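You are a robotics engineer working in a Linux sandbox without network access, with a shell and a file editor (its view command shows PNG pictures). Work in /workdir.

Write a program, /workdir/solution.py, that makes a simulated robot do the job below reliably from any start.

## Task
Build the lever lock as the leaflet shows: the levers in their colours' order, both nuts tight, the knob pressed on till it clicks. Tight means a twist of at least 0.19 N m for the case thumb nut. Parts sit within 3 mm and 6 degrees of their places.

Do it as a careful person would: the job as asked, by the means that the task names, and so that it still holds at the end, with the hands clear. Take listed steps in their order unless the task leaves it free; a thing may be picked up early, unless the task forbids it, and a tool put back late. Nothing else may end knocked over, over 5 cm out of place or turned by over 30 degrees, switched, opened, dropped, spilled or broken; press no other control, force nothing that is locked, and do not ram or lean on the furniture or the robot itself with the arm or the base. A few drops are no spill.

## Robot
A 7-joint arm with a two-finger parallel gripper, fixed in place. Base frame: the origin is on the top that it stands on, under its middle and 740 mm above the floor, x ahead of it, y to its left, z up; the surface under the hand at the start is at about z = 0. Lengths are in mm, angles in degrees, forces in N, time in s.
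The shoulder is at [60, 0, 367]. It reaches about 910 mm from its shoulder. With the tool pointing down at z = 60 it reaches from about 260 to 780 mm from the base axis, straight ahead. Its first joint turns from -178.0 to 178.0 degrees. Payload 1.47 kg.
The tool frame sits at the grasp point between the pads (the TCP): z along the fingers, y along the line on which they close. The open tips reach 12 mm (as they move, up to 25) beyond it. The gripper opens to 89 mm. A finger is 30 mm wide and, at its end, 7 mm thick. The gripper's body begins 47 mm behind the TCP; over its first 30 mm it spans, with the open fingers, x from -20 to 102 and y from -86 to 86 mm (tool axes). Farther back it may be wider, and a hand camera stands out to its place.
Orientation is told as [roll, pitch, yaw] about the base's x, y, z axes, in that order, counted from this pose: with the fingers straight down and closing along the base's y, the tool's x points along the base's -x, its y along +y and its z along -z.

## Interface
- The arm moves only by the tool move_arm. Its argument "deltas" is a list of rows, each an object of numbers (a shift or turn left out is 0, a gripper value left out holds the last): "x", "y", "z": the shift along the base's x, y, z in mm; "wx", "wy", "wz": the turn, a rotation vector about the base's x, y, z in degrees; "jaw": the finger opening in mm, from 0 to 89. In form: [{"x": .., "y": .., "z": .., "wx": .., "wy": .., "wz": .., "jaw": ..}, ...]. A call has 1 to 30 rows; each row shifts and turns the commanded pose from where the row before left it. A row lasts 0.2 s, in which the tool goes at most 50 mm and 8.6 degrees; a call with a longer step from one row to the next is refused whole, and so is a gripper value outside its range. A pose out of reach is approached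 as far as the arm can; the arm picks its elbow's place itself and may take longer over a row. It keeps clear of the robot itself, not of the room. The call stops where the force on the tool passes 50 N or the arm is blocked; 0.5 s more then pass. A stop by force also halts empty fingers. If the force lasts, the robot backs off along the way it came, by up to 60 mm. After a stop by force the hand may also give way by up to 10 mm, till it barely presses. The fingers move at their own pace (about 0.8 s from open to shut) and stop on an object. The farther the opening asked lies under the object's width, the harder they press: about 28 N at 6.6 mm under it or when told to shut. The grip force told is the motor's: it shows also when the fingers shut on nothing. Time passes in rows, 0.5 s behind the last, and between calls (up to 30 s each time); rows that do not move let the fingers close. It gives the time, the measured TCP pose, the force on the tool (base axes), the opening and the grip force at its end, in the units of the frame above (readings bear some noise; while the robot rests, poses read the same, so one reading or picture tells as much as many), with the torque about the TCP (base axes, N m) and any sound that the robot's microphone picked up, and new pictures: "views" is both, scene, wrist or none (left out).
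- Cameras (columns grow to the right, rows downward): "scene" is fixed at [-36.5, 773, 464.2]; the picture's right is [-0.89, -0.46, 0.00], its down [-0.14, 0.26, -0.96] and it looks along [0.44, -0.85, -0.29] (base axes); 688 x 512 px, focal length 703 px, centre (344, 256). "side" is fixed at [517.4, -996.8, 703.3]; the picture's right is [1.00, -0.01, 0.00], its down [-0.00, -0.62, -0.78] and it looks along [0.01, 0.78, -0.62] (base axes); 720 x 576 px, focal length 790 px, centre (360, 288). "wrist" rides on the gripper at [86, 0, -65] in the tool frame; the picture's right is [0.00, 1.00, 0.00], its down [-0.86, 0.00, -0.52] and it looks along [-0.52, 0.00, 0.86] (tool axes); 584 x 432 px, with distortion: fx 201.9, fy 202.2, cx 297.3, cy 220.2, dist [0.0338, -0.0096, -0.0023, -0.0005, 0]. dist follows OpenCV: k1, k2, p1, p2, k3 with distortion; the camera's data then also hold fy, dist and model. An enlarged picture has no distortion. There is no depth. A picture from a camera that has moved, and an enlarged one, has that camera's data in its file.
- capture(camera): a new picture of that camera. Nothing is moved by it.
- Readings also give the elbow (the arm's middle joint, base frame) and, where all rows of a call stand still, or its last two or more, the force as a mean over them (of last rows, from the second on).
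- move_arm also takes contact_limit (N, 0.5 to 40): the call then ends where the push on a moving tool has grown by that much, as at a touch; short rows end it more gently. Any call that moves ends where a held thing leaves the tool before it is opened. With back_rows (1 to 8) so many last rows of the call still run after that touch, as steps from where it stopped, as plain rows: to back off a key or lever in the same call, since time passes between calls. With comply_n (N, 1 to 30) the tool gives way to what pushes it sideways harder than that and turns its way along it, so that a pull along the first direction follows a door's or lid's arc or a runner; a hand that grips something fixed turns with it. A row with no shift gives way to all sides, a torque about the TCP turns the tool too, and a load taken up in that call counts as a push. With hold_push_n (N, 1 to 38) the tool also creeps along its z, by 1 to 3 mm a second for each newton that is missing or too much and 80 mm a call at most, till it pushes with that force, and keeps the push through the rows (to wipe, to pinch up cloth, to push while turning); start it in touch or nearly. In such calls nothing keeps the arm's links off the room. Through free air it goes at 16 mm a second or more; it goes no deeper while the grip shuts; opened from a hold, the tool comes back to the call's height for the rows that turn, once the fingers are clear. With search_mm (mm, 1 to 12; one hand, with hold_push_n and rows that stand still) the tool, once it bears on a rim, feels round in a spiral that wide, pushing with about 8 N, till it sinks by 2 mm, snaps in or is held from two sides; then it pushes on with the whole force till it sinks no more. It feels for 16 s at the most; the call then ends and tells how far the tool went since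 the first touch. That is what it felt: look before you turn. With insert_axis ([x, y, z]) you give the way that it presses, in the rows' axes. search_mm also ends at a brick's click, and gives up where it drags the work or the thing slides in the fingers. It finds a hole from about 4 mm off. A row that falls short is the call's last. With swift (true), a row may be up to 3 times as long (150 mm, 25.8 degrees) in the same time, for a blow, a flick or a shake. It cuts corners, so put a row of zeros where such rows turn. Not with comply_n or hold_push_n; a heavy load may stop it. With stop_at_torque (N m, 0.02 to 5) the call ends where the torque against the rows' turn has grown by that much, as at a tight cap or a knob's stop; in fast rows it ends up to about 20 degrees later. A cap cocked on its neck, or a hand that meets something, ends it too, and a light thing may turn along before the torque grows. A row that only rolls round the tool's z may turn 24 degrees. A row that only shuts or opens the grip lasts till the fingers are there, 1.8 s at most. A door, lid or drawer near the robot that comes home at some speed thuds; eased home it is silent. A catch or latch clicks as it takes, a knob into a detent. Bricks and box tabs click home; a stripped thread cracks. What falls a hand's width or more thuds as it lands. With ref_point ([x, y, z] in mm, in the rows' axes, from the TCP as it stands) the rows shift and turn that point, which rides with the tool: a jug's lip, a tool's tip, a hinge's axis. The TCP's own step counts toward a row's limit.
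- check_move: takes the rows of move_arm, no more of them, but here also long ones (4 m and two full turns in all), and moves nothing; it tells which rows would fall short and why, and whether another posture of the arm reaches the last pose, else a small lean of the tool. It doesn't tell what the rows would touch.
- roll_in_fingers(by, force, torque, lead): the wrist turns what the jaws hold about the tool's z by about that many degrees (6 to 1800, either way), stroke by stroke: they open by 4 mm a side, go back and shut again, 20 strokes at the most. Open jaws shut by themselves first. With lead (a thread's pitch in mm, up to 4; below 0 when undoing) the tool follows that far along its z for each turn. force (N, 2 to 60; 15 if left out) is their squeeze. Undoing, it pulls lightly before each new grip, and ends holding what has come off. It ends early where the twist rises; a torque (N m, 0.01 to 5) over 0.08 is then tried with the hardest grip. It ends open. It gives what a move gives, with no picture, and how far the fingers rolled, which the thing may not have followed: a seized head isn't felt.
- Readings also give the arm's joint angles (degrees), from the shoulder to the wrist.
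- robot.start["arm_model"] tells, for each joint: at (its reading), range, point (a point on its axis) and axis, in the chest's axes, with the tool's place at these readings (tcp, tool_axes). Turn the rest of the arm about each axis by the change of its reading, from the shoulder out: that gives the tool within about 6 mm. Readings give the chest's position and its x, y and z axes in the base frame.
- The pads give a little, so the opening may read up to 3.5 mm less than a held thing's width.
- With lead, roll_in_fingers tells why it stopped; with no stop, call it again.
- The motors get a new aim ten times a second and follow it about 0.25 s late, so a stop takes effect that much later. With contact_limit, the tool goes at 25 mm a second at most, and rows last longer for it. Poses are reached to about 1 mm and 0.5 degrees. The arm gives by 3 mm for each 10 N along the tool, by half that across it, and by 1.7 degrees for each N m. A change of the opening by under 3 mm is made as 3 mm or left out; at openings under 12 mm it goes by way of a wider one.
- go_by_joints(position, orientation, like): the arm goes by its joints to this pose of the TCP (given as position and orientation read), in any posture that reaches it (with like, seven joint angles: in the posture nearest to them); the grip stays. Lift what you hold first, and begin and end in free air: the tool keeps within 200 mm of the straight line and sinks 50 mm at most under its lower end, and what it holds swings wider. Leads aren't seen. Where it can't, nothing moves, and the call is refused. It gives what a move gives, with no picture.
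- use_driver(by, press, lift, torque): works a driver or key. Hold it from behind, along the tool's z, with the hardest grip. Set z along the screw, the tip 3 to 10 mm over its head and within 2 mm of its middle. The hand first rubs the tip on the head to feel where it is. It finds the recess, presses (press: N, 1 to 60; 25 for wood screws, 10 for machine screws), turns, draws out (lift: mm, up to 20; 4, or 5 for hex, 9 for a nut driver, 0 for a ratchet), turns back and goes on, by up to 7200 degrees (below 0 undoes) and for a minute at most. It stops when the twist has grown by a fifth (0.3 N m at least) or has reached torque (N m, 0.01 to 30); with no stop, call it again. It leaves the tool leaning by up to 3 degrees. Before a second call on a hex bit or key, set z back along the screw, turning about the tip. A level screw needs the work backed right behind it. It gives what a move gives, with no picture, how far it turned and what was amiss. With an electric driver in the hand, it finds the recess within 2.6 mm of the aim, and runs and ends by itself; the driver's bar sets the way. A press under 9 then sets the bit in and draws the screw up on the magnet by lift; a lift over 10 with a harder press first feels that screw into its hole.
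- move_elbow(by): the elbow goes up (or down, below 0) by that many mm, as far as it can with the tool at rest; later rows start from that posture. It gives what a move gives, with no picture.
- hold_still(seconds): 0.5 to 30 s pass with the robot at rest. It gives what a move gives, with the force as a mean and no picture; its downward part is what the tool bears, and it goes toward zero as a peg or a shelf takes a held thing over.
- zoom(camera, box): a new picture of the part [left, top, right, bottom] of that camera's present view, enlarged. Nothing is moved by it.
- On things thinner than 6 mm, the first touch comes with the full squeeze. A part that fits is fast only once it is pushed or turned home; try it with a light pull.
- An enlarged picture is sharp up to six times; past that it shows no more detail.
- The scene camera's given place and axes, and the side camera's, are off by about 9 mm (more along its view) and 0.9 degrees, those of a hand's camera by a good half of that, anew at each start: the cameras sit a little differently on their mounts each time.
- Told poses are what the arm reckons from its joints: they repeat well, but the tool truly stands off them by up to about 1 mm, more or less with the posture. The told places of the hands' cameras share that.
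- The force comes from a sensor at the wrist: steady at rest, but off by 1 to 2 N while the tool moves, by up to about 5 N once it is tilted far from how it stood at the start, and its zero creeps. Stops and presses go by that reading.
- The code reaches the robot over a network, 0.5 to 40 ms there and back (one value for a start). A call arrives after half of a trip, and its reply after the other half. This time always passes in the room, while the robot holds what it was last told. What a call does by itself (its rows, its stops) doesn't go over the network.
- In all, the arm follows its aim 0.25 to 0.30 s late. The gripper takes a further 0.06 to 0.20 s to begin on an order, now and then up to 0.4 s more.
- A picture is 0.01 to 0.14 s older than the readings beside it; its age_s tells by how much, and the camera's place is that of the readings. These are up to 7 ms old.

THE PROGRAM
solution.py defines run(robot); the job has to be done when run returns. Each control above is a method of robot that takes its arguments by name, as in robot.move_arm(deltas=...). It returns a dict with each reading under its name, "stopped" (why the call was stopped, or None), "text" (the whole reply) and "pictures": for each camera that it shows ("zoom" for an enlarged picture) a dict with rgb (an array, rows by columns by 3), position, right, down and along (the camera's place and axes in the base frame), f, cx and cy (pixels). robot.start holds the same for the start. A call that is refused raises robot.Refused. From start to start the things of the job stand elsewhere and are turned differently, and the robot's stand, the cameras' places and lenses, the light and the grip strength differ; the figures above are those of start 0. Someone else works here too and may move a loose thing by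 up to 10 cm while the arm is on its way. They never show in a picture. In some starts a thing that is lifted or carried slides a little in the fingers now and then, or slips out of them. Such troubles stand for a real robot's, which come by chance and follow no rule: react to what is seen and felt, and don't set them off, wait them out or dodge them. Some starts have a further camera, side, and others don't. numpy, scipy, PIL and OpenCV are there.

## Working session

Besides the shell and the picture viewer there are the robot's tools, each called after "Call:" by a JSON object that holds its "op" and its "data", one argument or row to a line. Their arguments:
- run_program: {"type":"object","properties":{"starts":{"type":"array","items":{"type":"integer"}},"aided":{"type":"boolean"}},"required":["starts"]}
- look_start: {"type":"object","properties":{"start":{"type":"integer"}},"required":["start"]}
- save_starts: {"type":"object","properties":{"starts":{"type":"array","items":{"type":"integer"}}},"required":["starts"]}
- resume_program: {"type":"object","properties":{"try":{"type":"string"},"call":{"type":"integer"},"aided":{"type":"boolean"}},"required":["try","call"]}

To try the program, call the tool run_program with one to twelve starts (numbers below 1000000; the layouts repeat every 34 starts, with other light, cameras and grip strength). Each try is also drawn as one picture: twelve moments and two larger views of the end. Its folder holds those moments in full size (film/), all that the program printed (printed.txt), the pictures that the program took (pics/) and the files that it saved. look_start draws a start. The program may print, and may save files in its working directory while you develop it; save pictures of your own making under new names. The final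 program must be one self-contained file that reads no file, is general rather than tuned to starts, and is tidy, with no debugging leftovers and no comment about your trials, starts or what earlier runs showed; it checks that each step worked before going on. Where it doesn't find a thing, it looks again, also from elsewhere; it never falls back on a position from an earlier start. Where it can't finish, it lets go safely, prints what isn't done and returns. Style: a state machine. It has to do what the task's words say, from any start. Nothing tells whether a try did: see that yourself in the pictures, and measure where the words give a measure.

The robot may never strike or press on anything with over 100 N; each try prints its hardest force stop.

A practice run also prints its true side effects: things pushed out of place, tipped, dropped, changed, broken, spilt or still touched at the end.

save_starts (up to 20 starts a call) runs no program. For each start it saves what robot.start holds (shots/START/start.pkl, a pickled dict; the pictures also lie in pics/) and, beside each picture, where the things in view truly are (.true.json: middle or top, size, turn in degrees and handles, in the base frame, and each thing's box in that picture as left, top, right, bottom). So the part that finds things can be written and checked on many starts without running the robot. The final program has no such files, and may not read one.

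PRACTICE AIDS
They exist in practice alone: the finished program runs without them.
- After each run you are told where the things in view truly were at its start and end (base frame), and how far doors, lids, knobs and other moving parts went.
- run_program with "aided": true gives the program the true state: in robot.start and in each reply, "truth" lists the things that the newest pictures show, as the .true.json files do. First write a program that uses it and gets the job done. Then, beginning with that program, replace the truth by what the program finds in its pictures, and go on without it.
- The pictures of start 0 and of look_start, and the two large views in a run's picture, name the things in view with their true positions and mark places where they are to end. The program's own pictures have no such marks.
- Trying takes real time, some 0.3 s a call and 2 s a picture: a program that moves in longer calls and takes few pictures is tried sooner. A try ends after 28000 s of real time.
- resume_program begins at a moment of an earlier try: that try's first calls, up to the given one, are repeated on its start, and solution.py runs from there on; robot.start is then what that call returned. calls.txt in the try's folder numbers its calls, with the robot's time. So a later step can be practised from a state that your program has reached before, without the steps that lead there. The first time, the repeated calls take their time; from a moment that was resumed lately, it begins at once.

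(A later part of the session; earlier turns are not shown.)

```bash
cd /workdir; ls; wc -l src/*.py dev/*.py; cat src/a_head.py src/b_solids.py
```

```text
dev
pics
runs
shots
solution.py
src
start0
   148 src/a_head.py
   257 src/b_solids.py
   191 src/c_models.py
   133 src/d_vision.py
   185 src/e_arm.py
    51 src/f_world.py
   133 src/g_find.py
   160 src/h_plan.py
   124 src/i_job.py
    56 dev/ba.py
    78 dev/base0.py
     5 dev/build.py
    20 dev/e1.py
    37 dev/e2.py
    45 dev/e3.py
    19 dev/e4.py
    15 dev/f1.py
    39 dev/fd2.py
    20 dev/fd3.py
    68 dev/fitdims.py
    42 dev/meas.py
    34 dev/p1.py
    56 dev/shapes_p.py
    17 dev/sheet.py
  1382 dev/sol.py
    10 dev/t2.py
     8 dev/t3.py
    14 dev/t_survey.py
    11 dev/tags.py
    16 dev/truths.py
    16 dev/util.py
  3390 total
"""Builds the lever lock.

The cameras are calibrated on the lock case, the parts are found by fitting solid models to the edges in
the pictures, and a state machine carries each part to its seat: look, plan, pick, check the hold, insert,
check the seat. Lengths are in mm, angles in degrees, poses are 4 x 4 matrices in the base frame.
"""
from collections import namedtuple
from dataclasses import dataclass, field
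from functools import cached_property, lru_cache

import cv2
import numpy as np
from scipy.optimize import least_squares
from scipy.spatial import ConvexHull
from scipy.spatial.transform import Rotation

# ---------------------------------------------------------------------------------------------- geometry

EX, EY, EZ = np.eye(3)


def norm(v):
    return np.linalg.norm(v, axis=-1)


def unit(v):
    v = np.asarray(v, float)
    return v / np.maximum(norm(v), 1e-9)[..., None]


def rigid(rotation=np.eye(3), place=(0, 0, 0)):
    pose = np.eye(4)
    pose[:3, :3], pose[:3, 3] = rotation, place
    return pose


def shift(x=0.0, y=0.0, z=0.0):
    return rigid(place=(x, y, z))


def turn(x=0.0, y=0.0, z=0.0):
    """The turn by a rotation vector."""
    return rigid(cv2.Rodrigues(np.radians([x, y, z]))[0])


def rotation_vector(pose):
    return np.degrees(Rotation.from_matrix(pose[:3, :3]).as_rotvec())


def inverse(pose):
    return rigid(pose[:3, :3].T, -pose[:3, :3].T @ pose[:3, 3])


def apply(pose, points):
    return np.asarray(points, float) @ pose[:3, :3].T + pose[:3, 3]


def undo(pose, points):
    return (np.asarray(points, float) - pose[:3, 3]) @ pose[:3, :3]


def nudged(pose, step, pivot=None):
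    """The pose after a step (shift, rotation vector) about a pivot, by default its own origin."""
    pivot = pose[:3, 3] if pivot is None else pivot
    return shift(*(pivot + step[:3])) @ turn(*step[3:]) @ shift(*-pivot) @ pose


def step_between(a, b, point=(0, 0, 0)):
    """The shift of a body's point and the rotation vector that lead from pose a to pose b."""
    return np.r_[apply(b, point) - apply(a, point), rotation_vector(b @ inverse(a))]


def angle_between(a, b):
    return np.degrees(np.arccos(np.clip(np.sum(unit(a) * unit(b), axis=-1), -1, 1)))


def aligning(a, b):
    """The least turn that takes direction a to direction b."""
    return turn(*unit(np.cross(a, b)) * angle_between(a, b))


def heading(v):
    return np.degrees(np.arctan2(v[1], v[0]))


def wrapped(angle):
    return (angle + 180) % 360 - 180


def lattice(*axes):
    return np.stack(np.meshgrid(*axes, indexing="ij"), -1).reshape(-1, len(axes))


def span(low, high, step):
    return np.linspace(low, high, int(np.ceil((high - low) / step - 1e-6)) + 1)


def arc(x, y, radius, start=0, end=360):
    angles = np.radians(span(start, end, 10 if end > start else -10))[:36]
    return list(zip(x + radius * np.cos(angles), y + radius * np.sin(angles)))


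def rectangle(x0, x1, y0, y1, radius=0):
    if not radius:
        return [(x0, y0), (x1, y0), (x1, y1), (x0, y1)]
    corners = rectangle(x0 + radius, x1 - radius, y0 + radius, y1 - radius)
    return [p for (x, y), a in zip(corners, (180, 270, 0, 90)) for p in arc(x, y, radius, a, a + 90)]


class Boxes:
    """A set of oriented boxes, each given by a pose and its limits (x0, x1, y0, y1, z0, z1)."""

    def __init__(self, items):
        self.items = list(items)
        limits = np.array([lim for _, lim in self.items], float).reshape(-1, 3, 2)
        self.half = np.abs(limits[..., 1] - limits[..., 0]) / 2
        self.poses = np.array([pose @ shift(*mid) for (pose, _), mid in zip(self.items, limits.mean(2))])

    def __add__(self, other):
        return Boxes(self.items + other.items)

    def moved(self, by):
        return Boxes((by @ pose, limits) for pose, limits in self.items)

    def local(self, points):
        return (points[None] - self.poses[:, None, :3, 3]) @ self.poses[:, :3, :3]

    def gaps(self, points):
        """Each box's distance from the nearest of the points; below zero where one lies inside."""
        if not len(points):
            return np.full(len(self.half), 99.0)
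        out = np.abs(self.local(points)) - self.half[:, None]
        return (norm(np.maximum(out, 0)) + np.minimum(out.max(2), 0)).min(1)

    def hide(self, points, eye):
        near, far = slab(self.local(points), self.local(eye[None]), self.half[:, None])
        return (far > near).any(0)

    def corners(self):
        return [apply(pose, lattice(*((-h, h) for h in half))) for pose, half in zip(self.poses, self.half)]


def slab(start, end, half):
    """The share of the way from start to end at which it enters and leaves a box around the origin."""
    way = end - start
    way = np.where(np.abs(way) < 1e-9, 1e-9, way)
    a, b = (-half - start) / way, (half - start) / way
    return np.maximum(np.minimum(a, b).max(-1), 0), np.minimum(np.maximum(a, b).min(-1), 1)


# ------------------------------------------------------------------------------------------ solid models

SAMPLE = 1.5        # spacing of the points on a model's edges and faces
CREASE = 28         # faces that meet at a larger angle show an edge


def walk(loop, closed=True, step=SAMPLE):
    """Evenly spaced points along a polygon, with its direction there."""
    loop = np.array(list(loop) + list(loop[:1]) * closed, float)
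    run = np.r_[0, np.cumsum(norm(np.diff(loop, axis=0)))]
    count = max(3, round(run[-1] / step))
    at = (np.arange(count) + 0.5) * run[-1] / count
    points = np.c_[np.interp(at, run, loop[:, 0]), np.interp(at, run, loop[:, 1])]
    return points, unit(np.diff(loop, axis=0))[np.searchsorted(run, at) - 1]


def lift(points, z=0.0):
    return np.c_[points, np.broadcast_to(z, len(points))]


def edge_rows(point, along, face, other_face, sharp):
    rows = np.broadcast_arrays(point, along, face, other_face, np.full((len(point), 1), float(sharp)))
    return np.hstack(rows)[:, :13]


class Section:
    """A flat region, with the depth of any point inside it."""

    def __init__(self, loops):
        self.low = np.min(loops[0], axis=0) - 1
        size = np.max(loops[0], axis=0) + 1 - self.low
        self.cell = max(0.1, size.max() / 900)
        mask = np.zeros(np.ceil(size / self.cell).astype(int)[::-1], np.uint8)
        cv2.fillPoly(mask, [np.int32((np.array(loop) - self.low) / self.cell) for loop in loops], 1)
        self.map = cv2.distanceTransform(mask, cv2.DIST_L2, 3).T * self.cell

    def depth(self, points):
        cell = np.clip(((points - self.low) / self.cell).astype(int), 0, np.array(self.map.shape) - 1)
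        return self.map[cell[:, 0], cell[:, 1]]


class Prism:
    """An outline with holes, drawn out along the z of a frame. A solid with trust 0 only hides and blocks."""

    def __init__(self, outline, z0, z1, holes=(), frame=np.eye(4), trust=1.0):
        self.loops, self.z0, self.z1, self.frame, self.trust = [outline, *holes], z0, z1, frame, trust
        self.rims = np.zeros((0, 6))
        rows = []
        for number, loop in enumerate(self.loops):
            loop = np.array(loop, float)
            if (cv2.contourArea(np.float32(loop), True) > 0) != (number == 0):
                loop = loop[::-1]
            points, along = walk(loop)
            for z, cap in ((z0, -EZ), (z1, EZ)):
                rows.append(edge_rows(lift(points, z), lift(along), np.cross(lift(along), EZ), cap, True))
            walls = np.cross(unit(lift(np.roll(loop, -1, 0) - loop)), EZ)
            heights = walk([(z0, 0), (z1, 0)], False)[0][:, 0]
            for corner, a, b in zip(loop, walls, np.roll(walls, 1, 0)):
                points = lift(np.tile(corner, (len(heights), 1)), heights)
                rows.append(edge_rows(points, EZ, a, b, angle_between(a, b) > CREASE))
        rows = np.vstack(rows)
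        self.edges = np.c_[apply(frame, rows[:, :3]),
                           (rows[:, 3:12].reshape(-1, 3, 3) @ frame[:3, :3].T).reshape(-1, 9), rows[:, 12]]

    @cached_property
    def section(self):
        return Section(self.loops)

    def depth(self, points):
        p = undo(self.frame, points)
        return np.minimum(self.section.depth(p[:, :2]), np.minimum(p[:, 2] - self.z0, self.z1 - p[:, 2]))

    def skin(self, step):
        low, high = np.min(self.loops[0], axis=0), np.max(self.loops[0], axis=0)
        cap = lattice(span(low[0], high[0], step), span(low[1], high[1], step))
        cap = cap[self.section.depth(cap) > 0.3]
        wall = np.vstack([np.vstack([walk(loop, step=step)[0], loop]) for loop in self.loops])
        layers = [lift(wall, z) for z in span(self.z0, self.z1, step)]
        return apply(self.frame, np.vstack(layers + [lift(cap, self.z0), lift(cap, self.z1)]))


class Lathe:
    """A profile of (radius, z), from the bottom out, up and in again, turned about an upright axis."""

    def __init__(self, profile, x=0.0, y=0.0, trust=1.0):
        self.profile, self.axis, self.trust = np.array(profile, float), np.array([x, y, 0]), trust
        points, along = walk(self.profile)
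        self.rims = np.c_[np.tile((x, y), (len(points), 1)), points, along[:, 1], -along[:, 0]]
        self.rims = self.rims[(points[:, 0] > 0.5) & (np.abs(along[:, 1]) > 0.05)]
        sides = unit(np.roll(self.profile, -1, 0) - self.profile) @ [[0, -1], [1, 0]]
        rows = [np.zeros((0, 13))]
        for (radius, z), a, b in zip(self.profile, sides, np.roll(sides, 1, 0)):
            if radius > 0:
                out = self.spokes(radius)
                rows.append(edge_rows(self.axis + out * radius + EZ * z, np.cross(EZ, out), out * a[0] + EZ * a[1],
                                      out * b[0] + EZ * b[1], angle_between(a, b) > CREASE))
        self.edges = np.vstack(rows)

    @staticmethod
    def spokes(radius, step=SAMPLE):
        angles = np.linspace(0, 2 * np.pi, max(12, round(2 * np.pi * radius / step)), endpoint=False)
        return lift(np.c_[np.cos(angles), np.sin(angles)])

    @cached_property
    def section(self):
        return Section([np.c_[np.where(self.profile[:, 0] > 0, self.profile[:, 0], -2), self.profile[:, 1]]])

    def depth(self, points):
        return self.section.depth(np.c_[norm((points - self.axis)[:, :2]), points[:, 2]])

    def skin(self, step):
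        rings = np.vstack([walk(self.profile, step=step)[0], self.profile])
        return np.vstack([self.axis + self.spokes(r, step) * r + EZ * z for r, z in rings if r > 0.2])


def block(x0, x1, y0, y1, z0, z1, trust=1.0):
    return Prism(rectangle(x0, x1, y0, y1), z0, z1, trust=trust)


def pin(x, y, radius, z0, z1, tip, taper):
    return Lathe([(0, z0), (radius, z0), (radius, z1 - taper), (tip, z1), (0, z1)], x, y)


def tube(x, y, inner, outer, z0, z1):
    return Lathe([(inner, z0), (outer, z0), (outer, z1), (inner, z1)], x, y)


class Shape:
    """A rigid body made of solids. It tells which of its edges a camera sees and what it hides."""

    def __init__(self, *solids, clear=(), cell=0.5):
        self.solids, self.opaque, self.cell = (*solids, *clear), solids, cell
        self.rims = np.vstack([lift(s.rims, s.trust) for s in self.solids if s.trust])

    @cached_property
    def edges(self):
        """The solids' edges, less those where two solids join flush."""
        e = np.vstack([lift(s.edges, s.trust) for s in self.solids if s.trust])
        a, b = e[:, 6:9], e[:, 9:12]
        beside_a, beside_b, beyond = (np.any([s.depth(e[:, :3] + 0.4 * way) > 0 for s in self.solids], 0)
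                                      for way in (a - b, b - a, a + b))
        return e[(beside_a == beside_b) | beyond | (e[:, 12] == 0)]

    @cached_property
    def skin(self):
        return np.vstack([s.skin(2.0) for s in self.solids])

    @cached_property
    def fine_skin(self):
        return np.float32(np.vstack([s.skin(0.7) for s in self.solids]))

    @cached_property
    def hull(self):
        return self.skin[ConvexHull(self.skin).vertices]

    @cached_property
    def middle(self):
        return (self.hull.min(0) + self.hull.max(0)) / 2

    @cached_property
    def half(self):
        return self.hull.max(0) - self.middle

    @cached_property
    def radius(self):
        return norm(self.hull - self.middle).max()

    @cached_property
    def core(self):
        """Voxels that lie well inside the body, its clear solids aside."""
        low = self.middle - self.half
        core = np.zeros((2 * self.half / self.cell).astype(int) + 1, bool)
        for solid in self.opaque:
            skin = solid.skin(2.0)
            first, last = ((skin.min(0) - low) / self.cell).astype(int), ((skin.max(0) - low) / self.cell).astype(int)
            last = np.minimum(last, np.array(core.shape) - 1)
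            sheet = lattice(*(np.arange(first[i], last[i] + 1) for i in range(2)))
            for k in range(first[2], last[2] + 1):
                inside = solid.depth(low + (lift(sheet, k) + 0.5) * self.cell) > 0.9 * self.cell
                core[sheet[inside, 0], sheet[inside, 1], k] = True
        return core

    @cached_property
    def balance(self):
        """The centre of mass."""
        return self.middle - self.half + (np.argwhere(self.core).mean(0) + 0.5) * self.cell

    def settled(self, up):
        """The direction that ends pointing up if the body is let go on a level top with this one up."""
        ring = Lathe.spokes(1) * 0.03 + EZ
        while True:
            trials = np.vstack([up, unit(ring @ aligning(EZ, up + 1e-6 * EX)[:3, :3].T)])
            best = ((self.balance - self.hull) @ trials.T).max(0).argmin()
            if best == 0:
                return up
            up = trials[best]

    def holds(self, points):
        cells = np.floor((points - self.middle + self.half) / self.cell).astype(int)
        kept = np.clip(cells, 0, np.array(self.core.shape) - 1)
        return self.core[kept[..., 0], kept[..., 1], kept[..., 2]] & (kept == cells).all(-1)

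    def hide(self, points, eye):
        near, far = slab(points - self.middle, eye - self.middle, self.half)
        hidden = np.zeros(len(points), bool)
        rays = np.flatnonzero(far > near)
        if len(rays):
            way = eye - points[rays]
            count = int(((far - near)[rays] * norm(way)).max() / (2.5 * self.cell)) + 2
            at = near[rays, None] + (far - near)[rays, None] * np.linspace(0, 1, count)
            hidden[rays] = self.holds(points[rays, None] + at[..., None] * way[:, None]).any(1)
        return hidden

    def contour(self, eye, most=None):
        """Points on the creases and rims that face the eye, their directions and their weights."""
        e = self.edges
        ray = eye - e[:, :3]
        a, b = np.sum(ray * e[:, 6:9], 1) > 0, np.sum(ray * e[:, 9:12], 1) > 0
        e = e[(a != b) | (a & (e[:, 12] > 0))]
        points, along, weight = [e[:, :3]], [e[:, 3:6]], [e[:, 13]]
        x, y, radius, z, outward, upward, trust = self.rims.T
        off = np.maximum(np.hypot(eye[0] - x, eye[1] - y), 1e-6)
        cosine = (outward * radius + upward * (z - eye[2])) / (outward * off)
        ok = np.abs(cosine) < 1
        for side in (1, -1):
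            angle = (np.arctan2(eye[1] - y, eye[0] - x) + side * np.arccos(np.clip(cosine, -1, 1)))[ok]
            out = np.c_[np.cos(angle), np.sin(angle)]
            points.append(lift(np.c_[x, y][ok] + out * radius[ok, None], z[ok]))
            along.append(unit(np.cross(lift(out * outward[ok, None], upward[ok]), eye - points[-1])))
            weight.append(trust[ok])
        points, along, weight = np.vstack(points), np.vstack(along), np.concatenate(weight)
        weight = weight * norm(np.cross(along, unit(eye - points)))
        keep = np.flatnonzero(weight > 0.1)
        if most and len(keep) > most:
            keep = keep[np.linspace(0, len(keep) - 1, most).astype(int)]
        keep = keep[~self.hide(points[keep], eye)]
        return points[keep], along[keep], weight[keep]


class Body(namedtuple("Body", "shape pose")):
    def hide(self, points, eye):
        return self.shape.hide(undo(self.pose, points), undo(self.pose, eye))

    @property
    def middle(self):
        return apply(self.pose, self.shape.middle)

    @property
    def hull(self):
        return apply(self.pose, self.shape.hull)

    def clashes(self, other):
        """Whether two bodies run well into each other."""
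        return any(a.shape.holds(undo(a.pose, apply(b.pose, b.shape.skin[::3]))).mean() > 0.04
                   for a, b in ((self, other), (other, self)))
```

```bash
cd /workdir; cat src/c_models.py src/d_vision.py
```

```text
# ----------------------------------------------------------------------------------------------- the kit
# The kit's frame has its origin on the table under the middle of the case. The bolts point along its x.

MAT_TOP, BASE_TOP, FLOOR, WALL_TOP, STUD_TOP = 11.0, 29.0, 32.0, 61.0, 75.0
MAT = (-302, 336, -153, 144)
LEAFLET_FOOT, LEAFLET_LEAN = 176, 24
PIVOT, SPINDLE_AXIS, KEY_AXIS, STUDS = (-20, -24), (-42, 34), (14, 4), ((52, 5), (-58, -30))
ON_EDGE = turn(x=90)


def keyhole(x, y, radius, slot, end):
    angle = np.degrees(np.arcsin(slot / radius))
    return arc(x, y, radius, angle - 180, 180 - angle) + [(end, y + slot), (end, y - slot)]


def case_shape():
    x, y = 71.5, 54.5
    walls = [(75, -38), (x, -38), (x, -y), (-x, -y), (-x, y), (x, y), (x, 45), (75, 45),
             (75, 58), (-75, 58), (-75, -58), (75, -58)]
    post = [(0, FLOOR), (5, FLOOR), (5, WALL_TOP), (3, WALL_TOP), (3, STUD_TOP - 2), (2, STUD_TOP), (0, STUD_TOP)]
    guides = ((-12.7, 25.8), (-12.7, 42.2), (-49.3, 14), (-34.7, 14))
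    return Shape(Prism(walls, FLOOR, WALL_TOP), block(x, 75, -10, 23, FLOOR, WALL_TOP),
                 block(-75, 75, -58, 58, BASE_TOP, FLOOR, 0.3), block(-87, 119, -68.5, 68.5, MAT_TOP, BASE_TOP, 0.2),
                 tube(*SPINDLE_AXIS, 10.5, 12.85, FLOOR, 37.8), tube(*KEY_AXIS, 9.6, 11.9, FLOOR, 36.8),
                 block(4.4, 8.9, 2.65, 5.35, FLOOR, 36.8), pin(*PIVOT, 3, FLOOR, 60.6, 1.5, 2.6),
                 *(pin(*at, 2.5, FLOOR, 45.1, 1.3, 2) for at in guides), *(Lathe(post, *at) for at in STUDS),
                 *(pin(100, side, 3, BASE_TOP, 59, 1.5, 3) for side in (-30, 30)))


def holders_shape():
    """The wooden strips and blocks that are fixed to the mat."""
    strips = [block(x - 3, x + 3, y - 10, y + 10, MAT_TOP, 19) for x in (-261, -221) for y in span(-121, 111, 58)]
    strips += [block(-164, -134, y - 3, y + 3, MAT_TOP, 18) for y in (-105, -29.5)]
    strips += [block(x - 3, x + 3, 25, 115, MAT_TOP, 19) for x in (193, 283)]
    return Shape(*strips, block(34, 58, -132, -108, MAT_TOP, 31), block(89, 123, -132, -108, MAT_TOP, 31), cell=1.0)


def dead_bolt_shape():
    return Shape(Prism(rectangle(-62, 24, -13, 13), 0, 4, [rectangle(-51.6, -36.1, -3.6, 3.6, 1.5)]),
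                 block(24, 62, -13, 13, 0, 18), pin(-4, 0, 2.5, 4, 26, 1.3, 2.5))


def lever_shape():
    outline = arc(0, 0, 10, 100, 260) + [(20, -14)] + arc(56, -10, 4, 270, 360) + arc(56, 10, 4, 0, 90) + [(20, 14)]
    return Shape(Prism(outline, 0, 3, [arc(0, 0, 3.55), rectangle(28, 34.5, -7, 7), rectangle(40.8, 47.4, -7, 7)]))


def follower_shape():
    return Shape(Prism(arc(0, 0, 10), 0, 27, [rectangle(-4.46, 4.46, -4.46, 4.46)]),
                 block(-3.9, 3.9, -26, -9.2, 4.3, 10.8))


def curtain_shape():
    outer, inner = np.degrees(np.arcsin([2.3 / 9, 2.3 / 4.3]))
    return Shape(Prism(arc(0, 0, 9, outer - 180, 180 - outer) + arc(0, 0, 4.3, 180 - inner, inner - 180), 0, 24))


def latch_shape():
    head = [(23.2, 0), (55, 0), (55, 3.6), (44, 18), (23.2, 18)]
    return Shape(block(-55, -49, -12, 12, 0, 10), block(-49, 23.2, -5, 5, 0, 10), Prism(head, -10, 10, frame=ON_EDGE))


def keep_shape():
    outline = [(15, -58), (15, 58), (-15, 58), (-15, 48), (1.2, 48), (1.2, -41), (-15, -41), (-15, -58)]
    return Shape(Prism(outline, 0, 32, [arc(8, side, 3.5) for side in (-30, 30)]), block(-15, 1.2, -41, 48, 27, 32))


def cover_shape():
    slot = keyhole(*KEY_AXIS, 4.3, 2.3, -1)
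    holes = [arc(*at, 3.5) for at in STUDS] + [arc(*SPINDLE_AXIS, 6.5)]
    return Shape(Prism(rectangle(-10, 26, -8, 16, 10), 4, 15, [slot]),
                 clear=[Prism(rectangle(-75, 75, -58, 58), 0, 4, holes, trust=0.4)])


def nut_shape():
    return Shape(Lathe([(3.7, 0), (7.4, 0), (7.4, 3), (11.6, 3), (12.3, 3.8), (12.3, 12.2), (11.6, 13), (3.7, 13),
                        (3.4, 12.5), (3.4, 0.5)]))


def spindle_shape():
    return Shape(block(-3.9, 3.9, -3.9, 3.9, 0, 35), pin(0, 0, 5.7, 35, 59, 4.5, 3))


def knob_shape():
    under = [(23 * np.cos(a) ** 0.81, 32 - 12.6 * np.sin(a) ** 0.52) for a in np.radians(np.arange(60, 0, -7.5))]
    dome = [(23 * np.cos(a) ** 0.56, 32 + 12 * np.sin(a) ** 0.85) for a in np.radians(np.arange(0, 90, 7.5))]
    return Shape(Lathe([(6.2, 0), (14, 0), (14, 2), (9, 5), (9, 18), *under, *dome, (0, 44), (0, 24), (6.2, 24)]))


def key_shape():
    return Shape(pin(0, 0, 3.55, 0, 57, 3.55, 0.01), Prism(arc(0, 70, 14), -3, 3, [arc(0, 70, 6.5)], frame=ON_EDGE),
                 block(-13.5, -3, -1.5, 1.5, 5, 19, 0))


CASE, HOLDERS = case_shape(), holders_shape()


@dataclass(eq=False)
class Handle:
    """Two opposite faces for the fingers, which close along the y of one of the frames."""
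    width: float
    across: tuple               # the faces' extent along the frame's x
    up: tuple                   # and along its z
    frames: tuple = (np.eye(4),)
    depths: tuple = ()          # heights to try for the pads' lowest corner, where even steps will not do


@dataclass(eq=False)
class Kind:
    """What is known of a sort of part before it is seen."""
    shape: Shape
    mass: float                 # in g
    handles: tuple
    rests: tuple                # the directions, in the part's frame, that may point up as it lies around
    homes: tuple = ()           # its poses in the kit's holders
    twins: tuple = (np.eye(4),)     # the turns that change nothing
    likes: tuple = ()           # the turns that change little in its looks
    drop: float = 0.0           # how far above its seat it may be let go


def leaning(*turns):
    return tuple(turn(*by)[2, :3] for by in turns)


def spins(step, end=360):
    return tuple(turn(z=angle) for angle in range(0, end, step))


def about(height, *turns):
    return tuple(shift(z=height) @ by @ shift(z=-height) for by in turns)


ROUND, FLIP, ACROSS = spins(15, 180), turn(x=180), turn(z=90)
UP, OVER, SIDES = (EZ,), (-EZ,), (EY, -EY)
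DEAD_BOLT = Kind(dead_bolt_shape(), 210,
                 (Handle(26, (-60, 60), (0, 4), depths=(-2, 0.7)), Handle(26, (24, 62), (0, 18)),
                  Handle(18, (24, 62), (-13, 13), (shift(z=9) @ ON_EDGE,))),
                 UP + SIDES + leaning((0, 6), (0, -6), (0, 173)), (shift(-149, -83, 18) @ ACROSS,), drop=7)
LEVER = Kind(lever_shape(), 35, (Handle(28, (42, 57), (0, 3), depths=(-7, -5, -3, -1.5, 0.5)),), UP,
             tuple(shift(-276, y, 19) for y in span(-121, 111, 58)), drop=7)
FOLLOWER = Kind(follower_shape(), 65, (Handle(20, (0, 0), (0, 27), ROUND),),
                UP + OVER + (-EY, unit((1, 0.25, 0)), unit((-1, 0.25, 0))), likes=about(13.5, turn(y=180)), drop=1)
CURTAIN = Kind(curtain_shape(), 36, (Handle(18, (0, 0), (0, 24), ROUND),), UP + SIDES + (EX, -EX),
               twins=about(12, np.eye(4), FLIP), likes=spins(24)[1:], drop=1)
LATCH = Kind(latch_shape(), 150,
             (Handle(10, (-49, 23), (0, 10), depths=(0.7, 2, 4)), Handle(20, (24, 47), (0, 18)),
              Handle(18, (24, 44), (-10, 10), (shift(z=9) @ ON_EDGE,))),
             UP + SIDES + leaning((0, 186)), drop=6)
KEEP = Kind(keep_shape(), 400,
            (Handle(30, (-56, 56), (27, 32), (ACROSS,)), Handle(13.8, (-22, 22), (0, 26), (shift(8.1) @ ACROSS,)),
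             Handle(32, (-22, 22), (1.2, 15), (shift(z=16) @ turn(y=90) @ ACROSS,)),
             Handle(5, (-22, 22), (-15, 0), (shift(z=29.5) @ turn(y=90) @ ACROSS,))),
            UP + OVER + (EX, -EX) + leaning((11, 0), (-11, 0)),
            likes=about(16, *(turn(y=y) @ turn(z=z) for y in (0, 90, 180, 270) for z in (0, 180)))[1:], drop=14)
COVER = Kind(cover_shape(), 120, (Handle(24, (0, 16), (4, 15), (shift(y=4),), (4.8, 6)),), UP, (shift(238, 70, 19),))
NUT = Kind(nut_shape(), 48, (Handle(24.6, (0, 0), (4, 12), ROUND),),
           UP + OVER + leaning((30, 0), (50, 0), (90, 0), (150, 0)), twins=spins(30),
           likes=about(8, FLIP) + about(6.5, FLIP))
SPINDLE = Kind(spindle_shape(), 36, (Handle(11.4, (0, 0), (37, 56), ROUND),), (EX,), (shift(46, -120, 11),),
               twins=spins(90), likes=spins(22, 88)[1:])
KNOB = Kind(knob_shape(), 330, (Handle(46, (0, 0), (29, 33), ROUND),), UP + OVER + leaning((71, 0)), twins=spins(30))
KEY = Kind(key_shape(), 45, (Handle(6, (-11, 11), (59, 81)), Handle(28, (-3, 3), (68, 72), (ACROSS,))), SIDES,
           (shift(111, -120, 11),))
LEVER_ORDER = ("red", "yellow", "green", "blue", "white")
HUES = {"red": 2, "yellow": 48, "green": 135, "blue": 222}


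@dataclass(eq=False)
class Part:
    name: str
    kind: Kind
    seat: np.ndarray            # in the kit's frame
    pose: np.ndarray = None     # where it was last known to be
    done: bool = False

    @property
    def body(self):
        return Body(self.kind.shape, self.pose)


def parts_list():
    """The parts in the leaflet's order."""
    levers = [Part(f"{colour} lever", LEVER, shift(*PIVOT, FLOOR + 4 + 3 * i)) for i, colour in enumerate(LEVER_ORDER)]
    nuts = [Part(f"{which} nut", NUT, shift(*at, WALL_TOP + 4)) for which, at in zip(("first", "second"), STUDS)]
    return [Part("dead bolt", DEAD_BOLT, shift(27.9, PIVOT[1], FLOOR)), *levers,
            Part("follower", FOLLOWER, shift(*SPINDLE_AXIS, FLOOR)), Part("curtain", CURTAIN, shift(*KEY_AXIS, FLOOR)),
            Part("latch bolt", LATCH, shift(33, SPINDLE_AXIS[1], FLOOR)), Part("keep", KEEP, shift(92, 0, BASE_TOP)),
            Part("cover", COVER, shift(z=WALL_TOP)), *nuts, Part("spindle", SPINDLE, shift(*SPINDLE_AXIS, FLOOR)),
            Part("knob", KNOB, shift(*SPINDLE_AXIS, FLOOR + 35)), Part("key", KEY, shift(*KEY_AXIS, FLOOR))]


# ------------------------------------------------------------------------------------------------ vision

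Fit = namedtuple("Fit", "pose score seen")     # score: how much of the model's edges the pictures bear out


def camera_pose(picture):
    axes = np.c_[picture["right"], picture["down"], picture["along"]]
    return rigid(Rotation.from_matrix(axes).as_matrix(), picture["position"])


def sample(image, pixels, fill=0):
    pixels = np.float32(pixels)
    return cv2.remap(image, pixels[..., 0], pixels[..., 1], cv2.INTER_LINEAR, borderValue=(fill,) * 4)


def slopes_of(image, blur):
    image = cv2.GaussianBlur(np.float32(image), (0, 0), blur)
    return cv2.Sobel(image, -1, 1, 0, scale=1 / 8), cv2.Sobel(image, -1, 0, 1, scale=1 / 8)


class View:
    """A picture without distortion, its camera's pose, and the boxes that stood in the way."""

    def __init__(self, picture, pose, screens=None):
        self.rgb, self.pose, self.screens = picture["rgb"], pose, screens
        self.f, self.centre = picture["f"], np.array([picture["cx"], picture["cy"]]) - 0.5
        self.size = np.array(self.rgb.shape[1::-1])

    @property
    def eye(self):
        return self.pose[:3, 3]

    def project(self, points):
        p = undo(self.pose, points)
        return p[..., :2] / np.maximum(p[..., 2:], 1.0) * self.f + self.centre

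    def shows(self, pixels, margin=2):
        return ((pixels > margin) & (pixels < self.size - 1 - margin)).all(-1)

    def scale(self, point):
        """Pixels per mm at a point."""
        return self.f / max(undo(self.pose, point)[2], 1.0)

    @cached_property
    def slopes(self):
        return slopes_of(self.rgb, 0.8)

    @cached_property
    def unscreened(self):
        """A mask of the pixels that the fingers leave free."""
        mask = np.ones(self.rgb.shape[:2], np.uint8)
        for corners in self.screens.corners():
            cv2.fillConvexPoly(mask, cv2.convexHull(np.int32(np.clip(self.project(corners), -9999, 9999))), 0)
        return cv2.erode(mask, np.ones((5, 5)), borderValue=0)

    def contour(self, body, others=(), most=None):
        """The visible edge points of a body, with their weights, their pixels and the edges' normals there."""
        points, along, weight = body.shape.contour(undo(body.pose, self.eye), most)
        points = apply(body.pose, points)
        pixels = self.project(points)
        keep = self.shows(pixels)
        for other in (*others, self.screens):
            if other is not None and keep.any():
                keep[keep] = ~other.hide(points[keep], self.eye)
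        points, pixels = points[keep], pixels[keep]
        along = self.project(points + 0.1 * along[keep] @ body.pose[:3, :3].T) - pixels
        return points, weight[keep], pixels, unit(along) @ [[0, 1], [-1, 0]]

    def edges_across(self, pixels, normals, reach, count=4):
        """The offsets and strengths (0 to 1) of the best edges on a line across each point."""
        offsets = np.arange(-reach - 1, reach + 2)
        line = pixels[:, None] + offsets[:, None] * normals[:, None]
        gx, gy = (sample(slope, line) for slope in self.slopes)
        nx, ny = normals[:, 0, None, None], normals[:, 1, None, None]
        across, along = norm(gx * nx + gy * ny), norm(gy * nx - gx * ny)
        left, mid, right = across[:, :-2], across[:, 1:-1], across[:, 2:]
        strongest = cv2.dilate(across, np.ones((1, 7)))[:, 1:-1]
        peak = (mid > left) & (mid >= right) & (mid > 0.5 * strongest)
        strength = np.maximum(mid - 1.5 * along[:, 1:-1] - 0.8, 0) * peak
        offset = offsets[1:-1] + 0.5 * (right - left) / np.maximum(2 * mid - left - right, 1e-6) * peak
        best = np.argsort(-strength, 1)[:, :count]
        strength = np.take_along_axis(strength, best, 1)
        return np.take_along_axis(offset, best, 1), strength / (strength + 5)

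    def motion(self, points, normals):
        """How far each edge point moves across its edge, in pixels, as it shifts by 1 mm along x, y and z."""
        p = undo(self.pose, points)
        local = np.c_[normals, -np.sum(normals * p[:, :2], 1) / p[:, 2]] * (self.f / p[:, 2:])
        return local @ self.pose[:3, :3].T


def refine(body, views, others=(), spread=(3, 3, 3, 5, 5, 5), frame=np.eye(4), reach=3.0, slack=0.15, most=900):
    """Fits a body's pose to the edges in the views.

    spread is how far the pose may be off, along and about the axes of frame; reach is how far from the
    model an edge is sought, and slack how far the views may disagree, both in mm.
    """
    shape, pose = body
    axes = np.kron(np.eye(2), frame[:3, :3])
    prior = axes @ np.diag(1 / np.square(spread)) @ axes.T
    score = seen = 0.0
    rounds = np.geomspace(reach, min(reach, 4 * slack), 4 if reach > 1.5 else 2)
    for wide, narrow in zip(rounds, np.r_[rounds[1:], 2 * slack]):
        pivot = apply(pose, shape.middle)
        rows = []
        for view in views:
            points, weight, pixels, normals = view.contour(Body(shape, pose), others, most)
            if len(points) < 8:
                continue
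            motion = view.motion(points, normals)
            scale = norm(motion)[:, None]
            offset, strength = view.edges_across(pixels, normals, int(np.clip(wide * np.median(scale), 3, 45)))
            slope = np.c_[motion, np.radians(np.cross(points - pivot, motion))] / scale
            rows.append(np.c_[slope, offset / scale, strength, weight, np.maximum(slack, 0.7 / scale)])
        if not rows:
            return Fit(pose, 0.0, 0.0)
        slope, offset, strength, weight, blur = np.split(np.vstack(rows), (6, 10, 14, 15), axis=1)
        weight = weight[:, 0]
        back = step_between(pose, body.pose, shape.middle)
        step = np.zeros(6)
        for width in np.geomspace(wide / 2, narrow / 2, 6):
            width = np.maximum(width, blur)
            belief = strength * np.exp(-0.5 * np.square((offset - (slope @ step)[:, None]) / width))
            share = belief / (belief.sum(1, keepdims=True) + 0.15)
            worth = weight * min(0.3, 40 * len(rows) / weight.sum()) / np.square(width[:, 0])
            step = np.linalg.solve(slope.T @ (slope * (worth * share.sum(1))[:, None]) + prior,
                                   slope.T @ (worth * (share * offset).sum(1)) + prior @ back)
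        pose = nudged(pose, step, pivot)
        match = strength * np.exp(-0.5 * np.square((offset - (slope @ step)[:, None]) / (1.5 * blur)))
        score, seen = match.max(1) @ weight / weight.sum(), weight.sum()
    return Fit(pose, score, seen)
```

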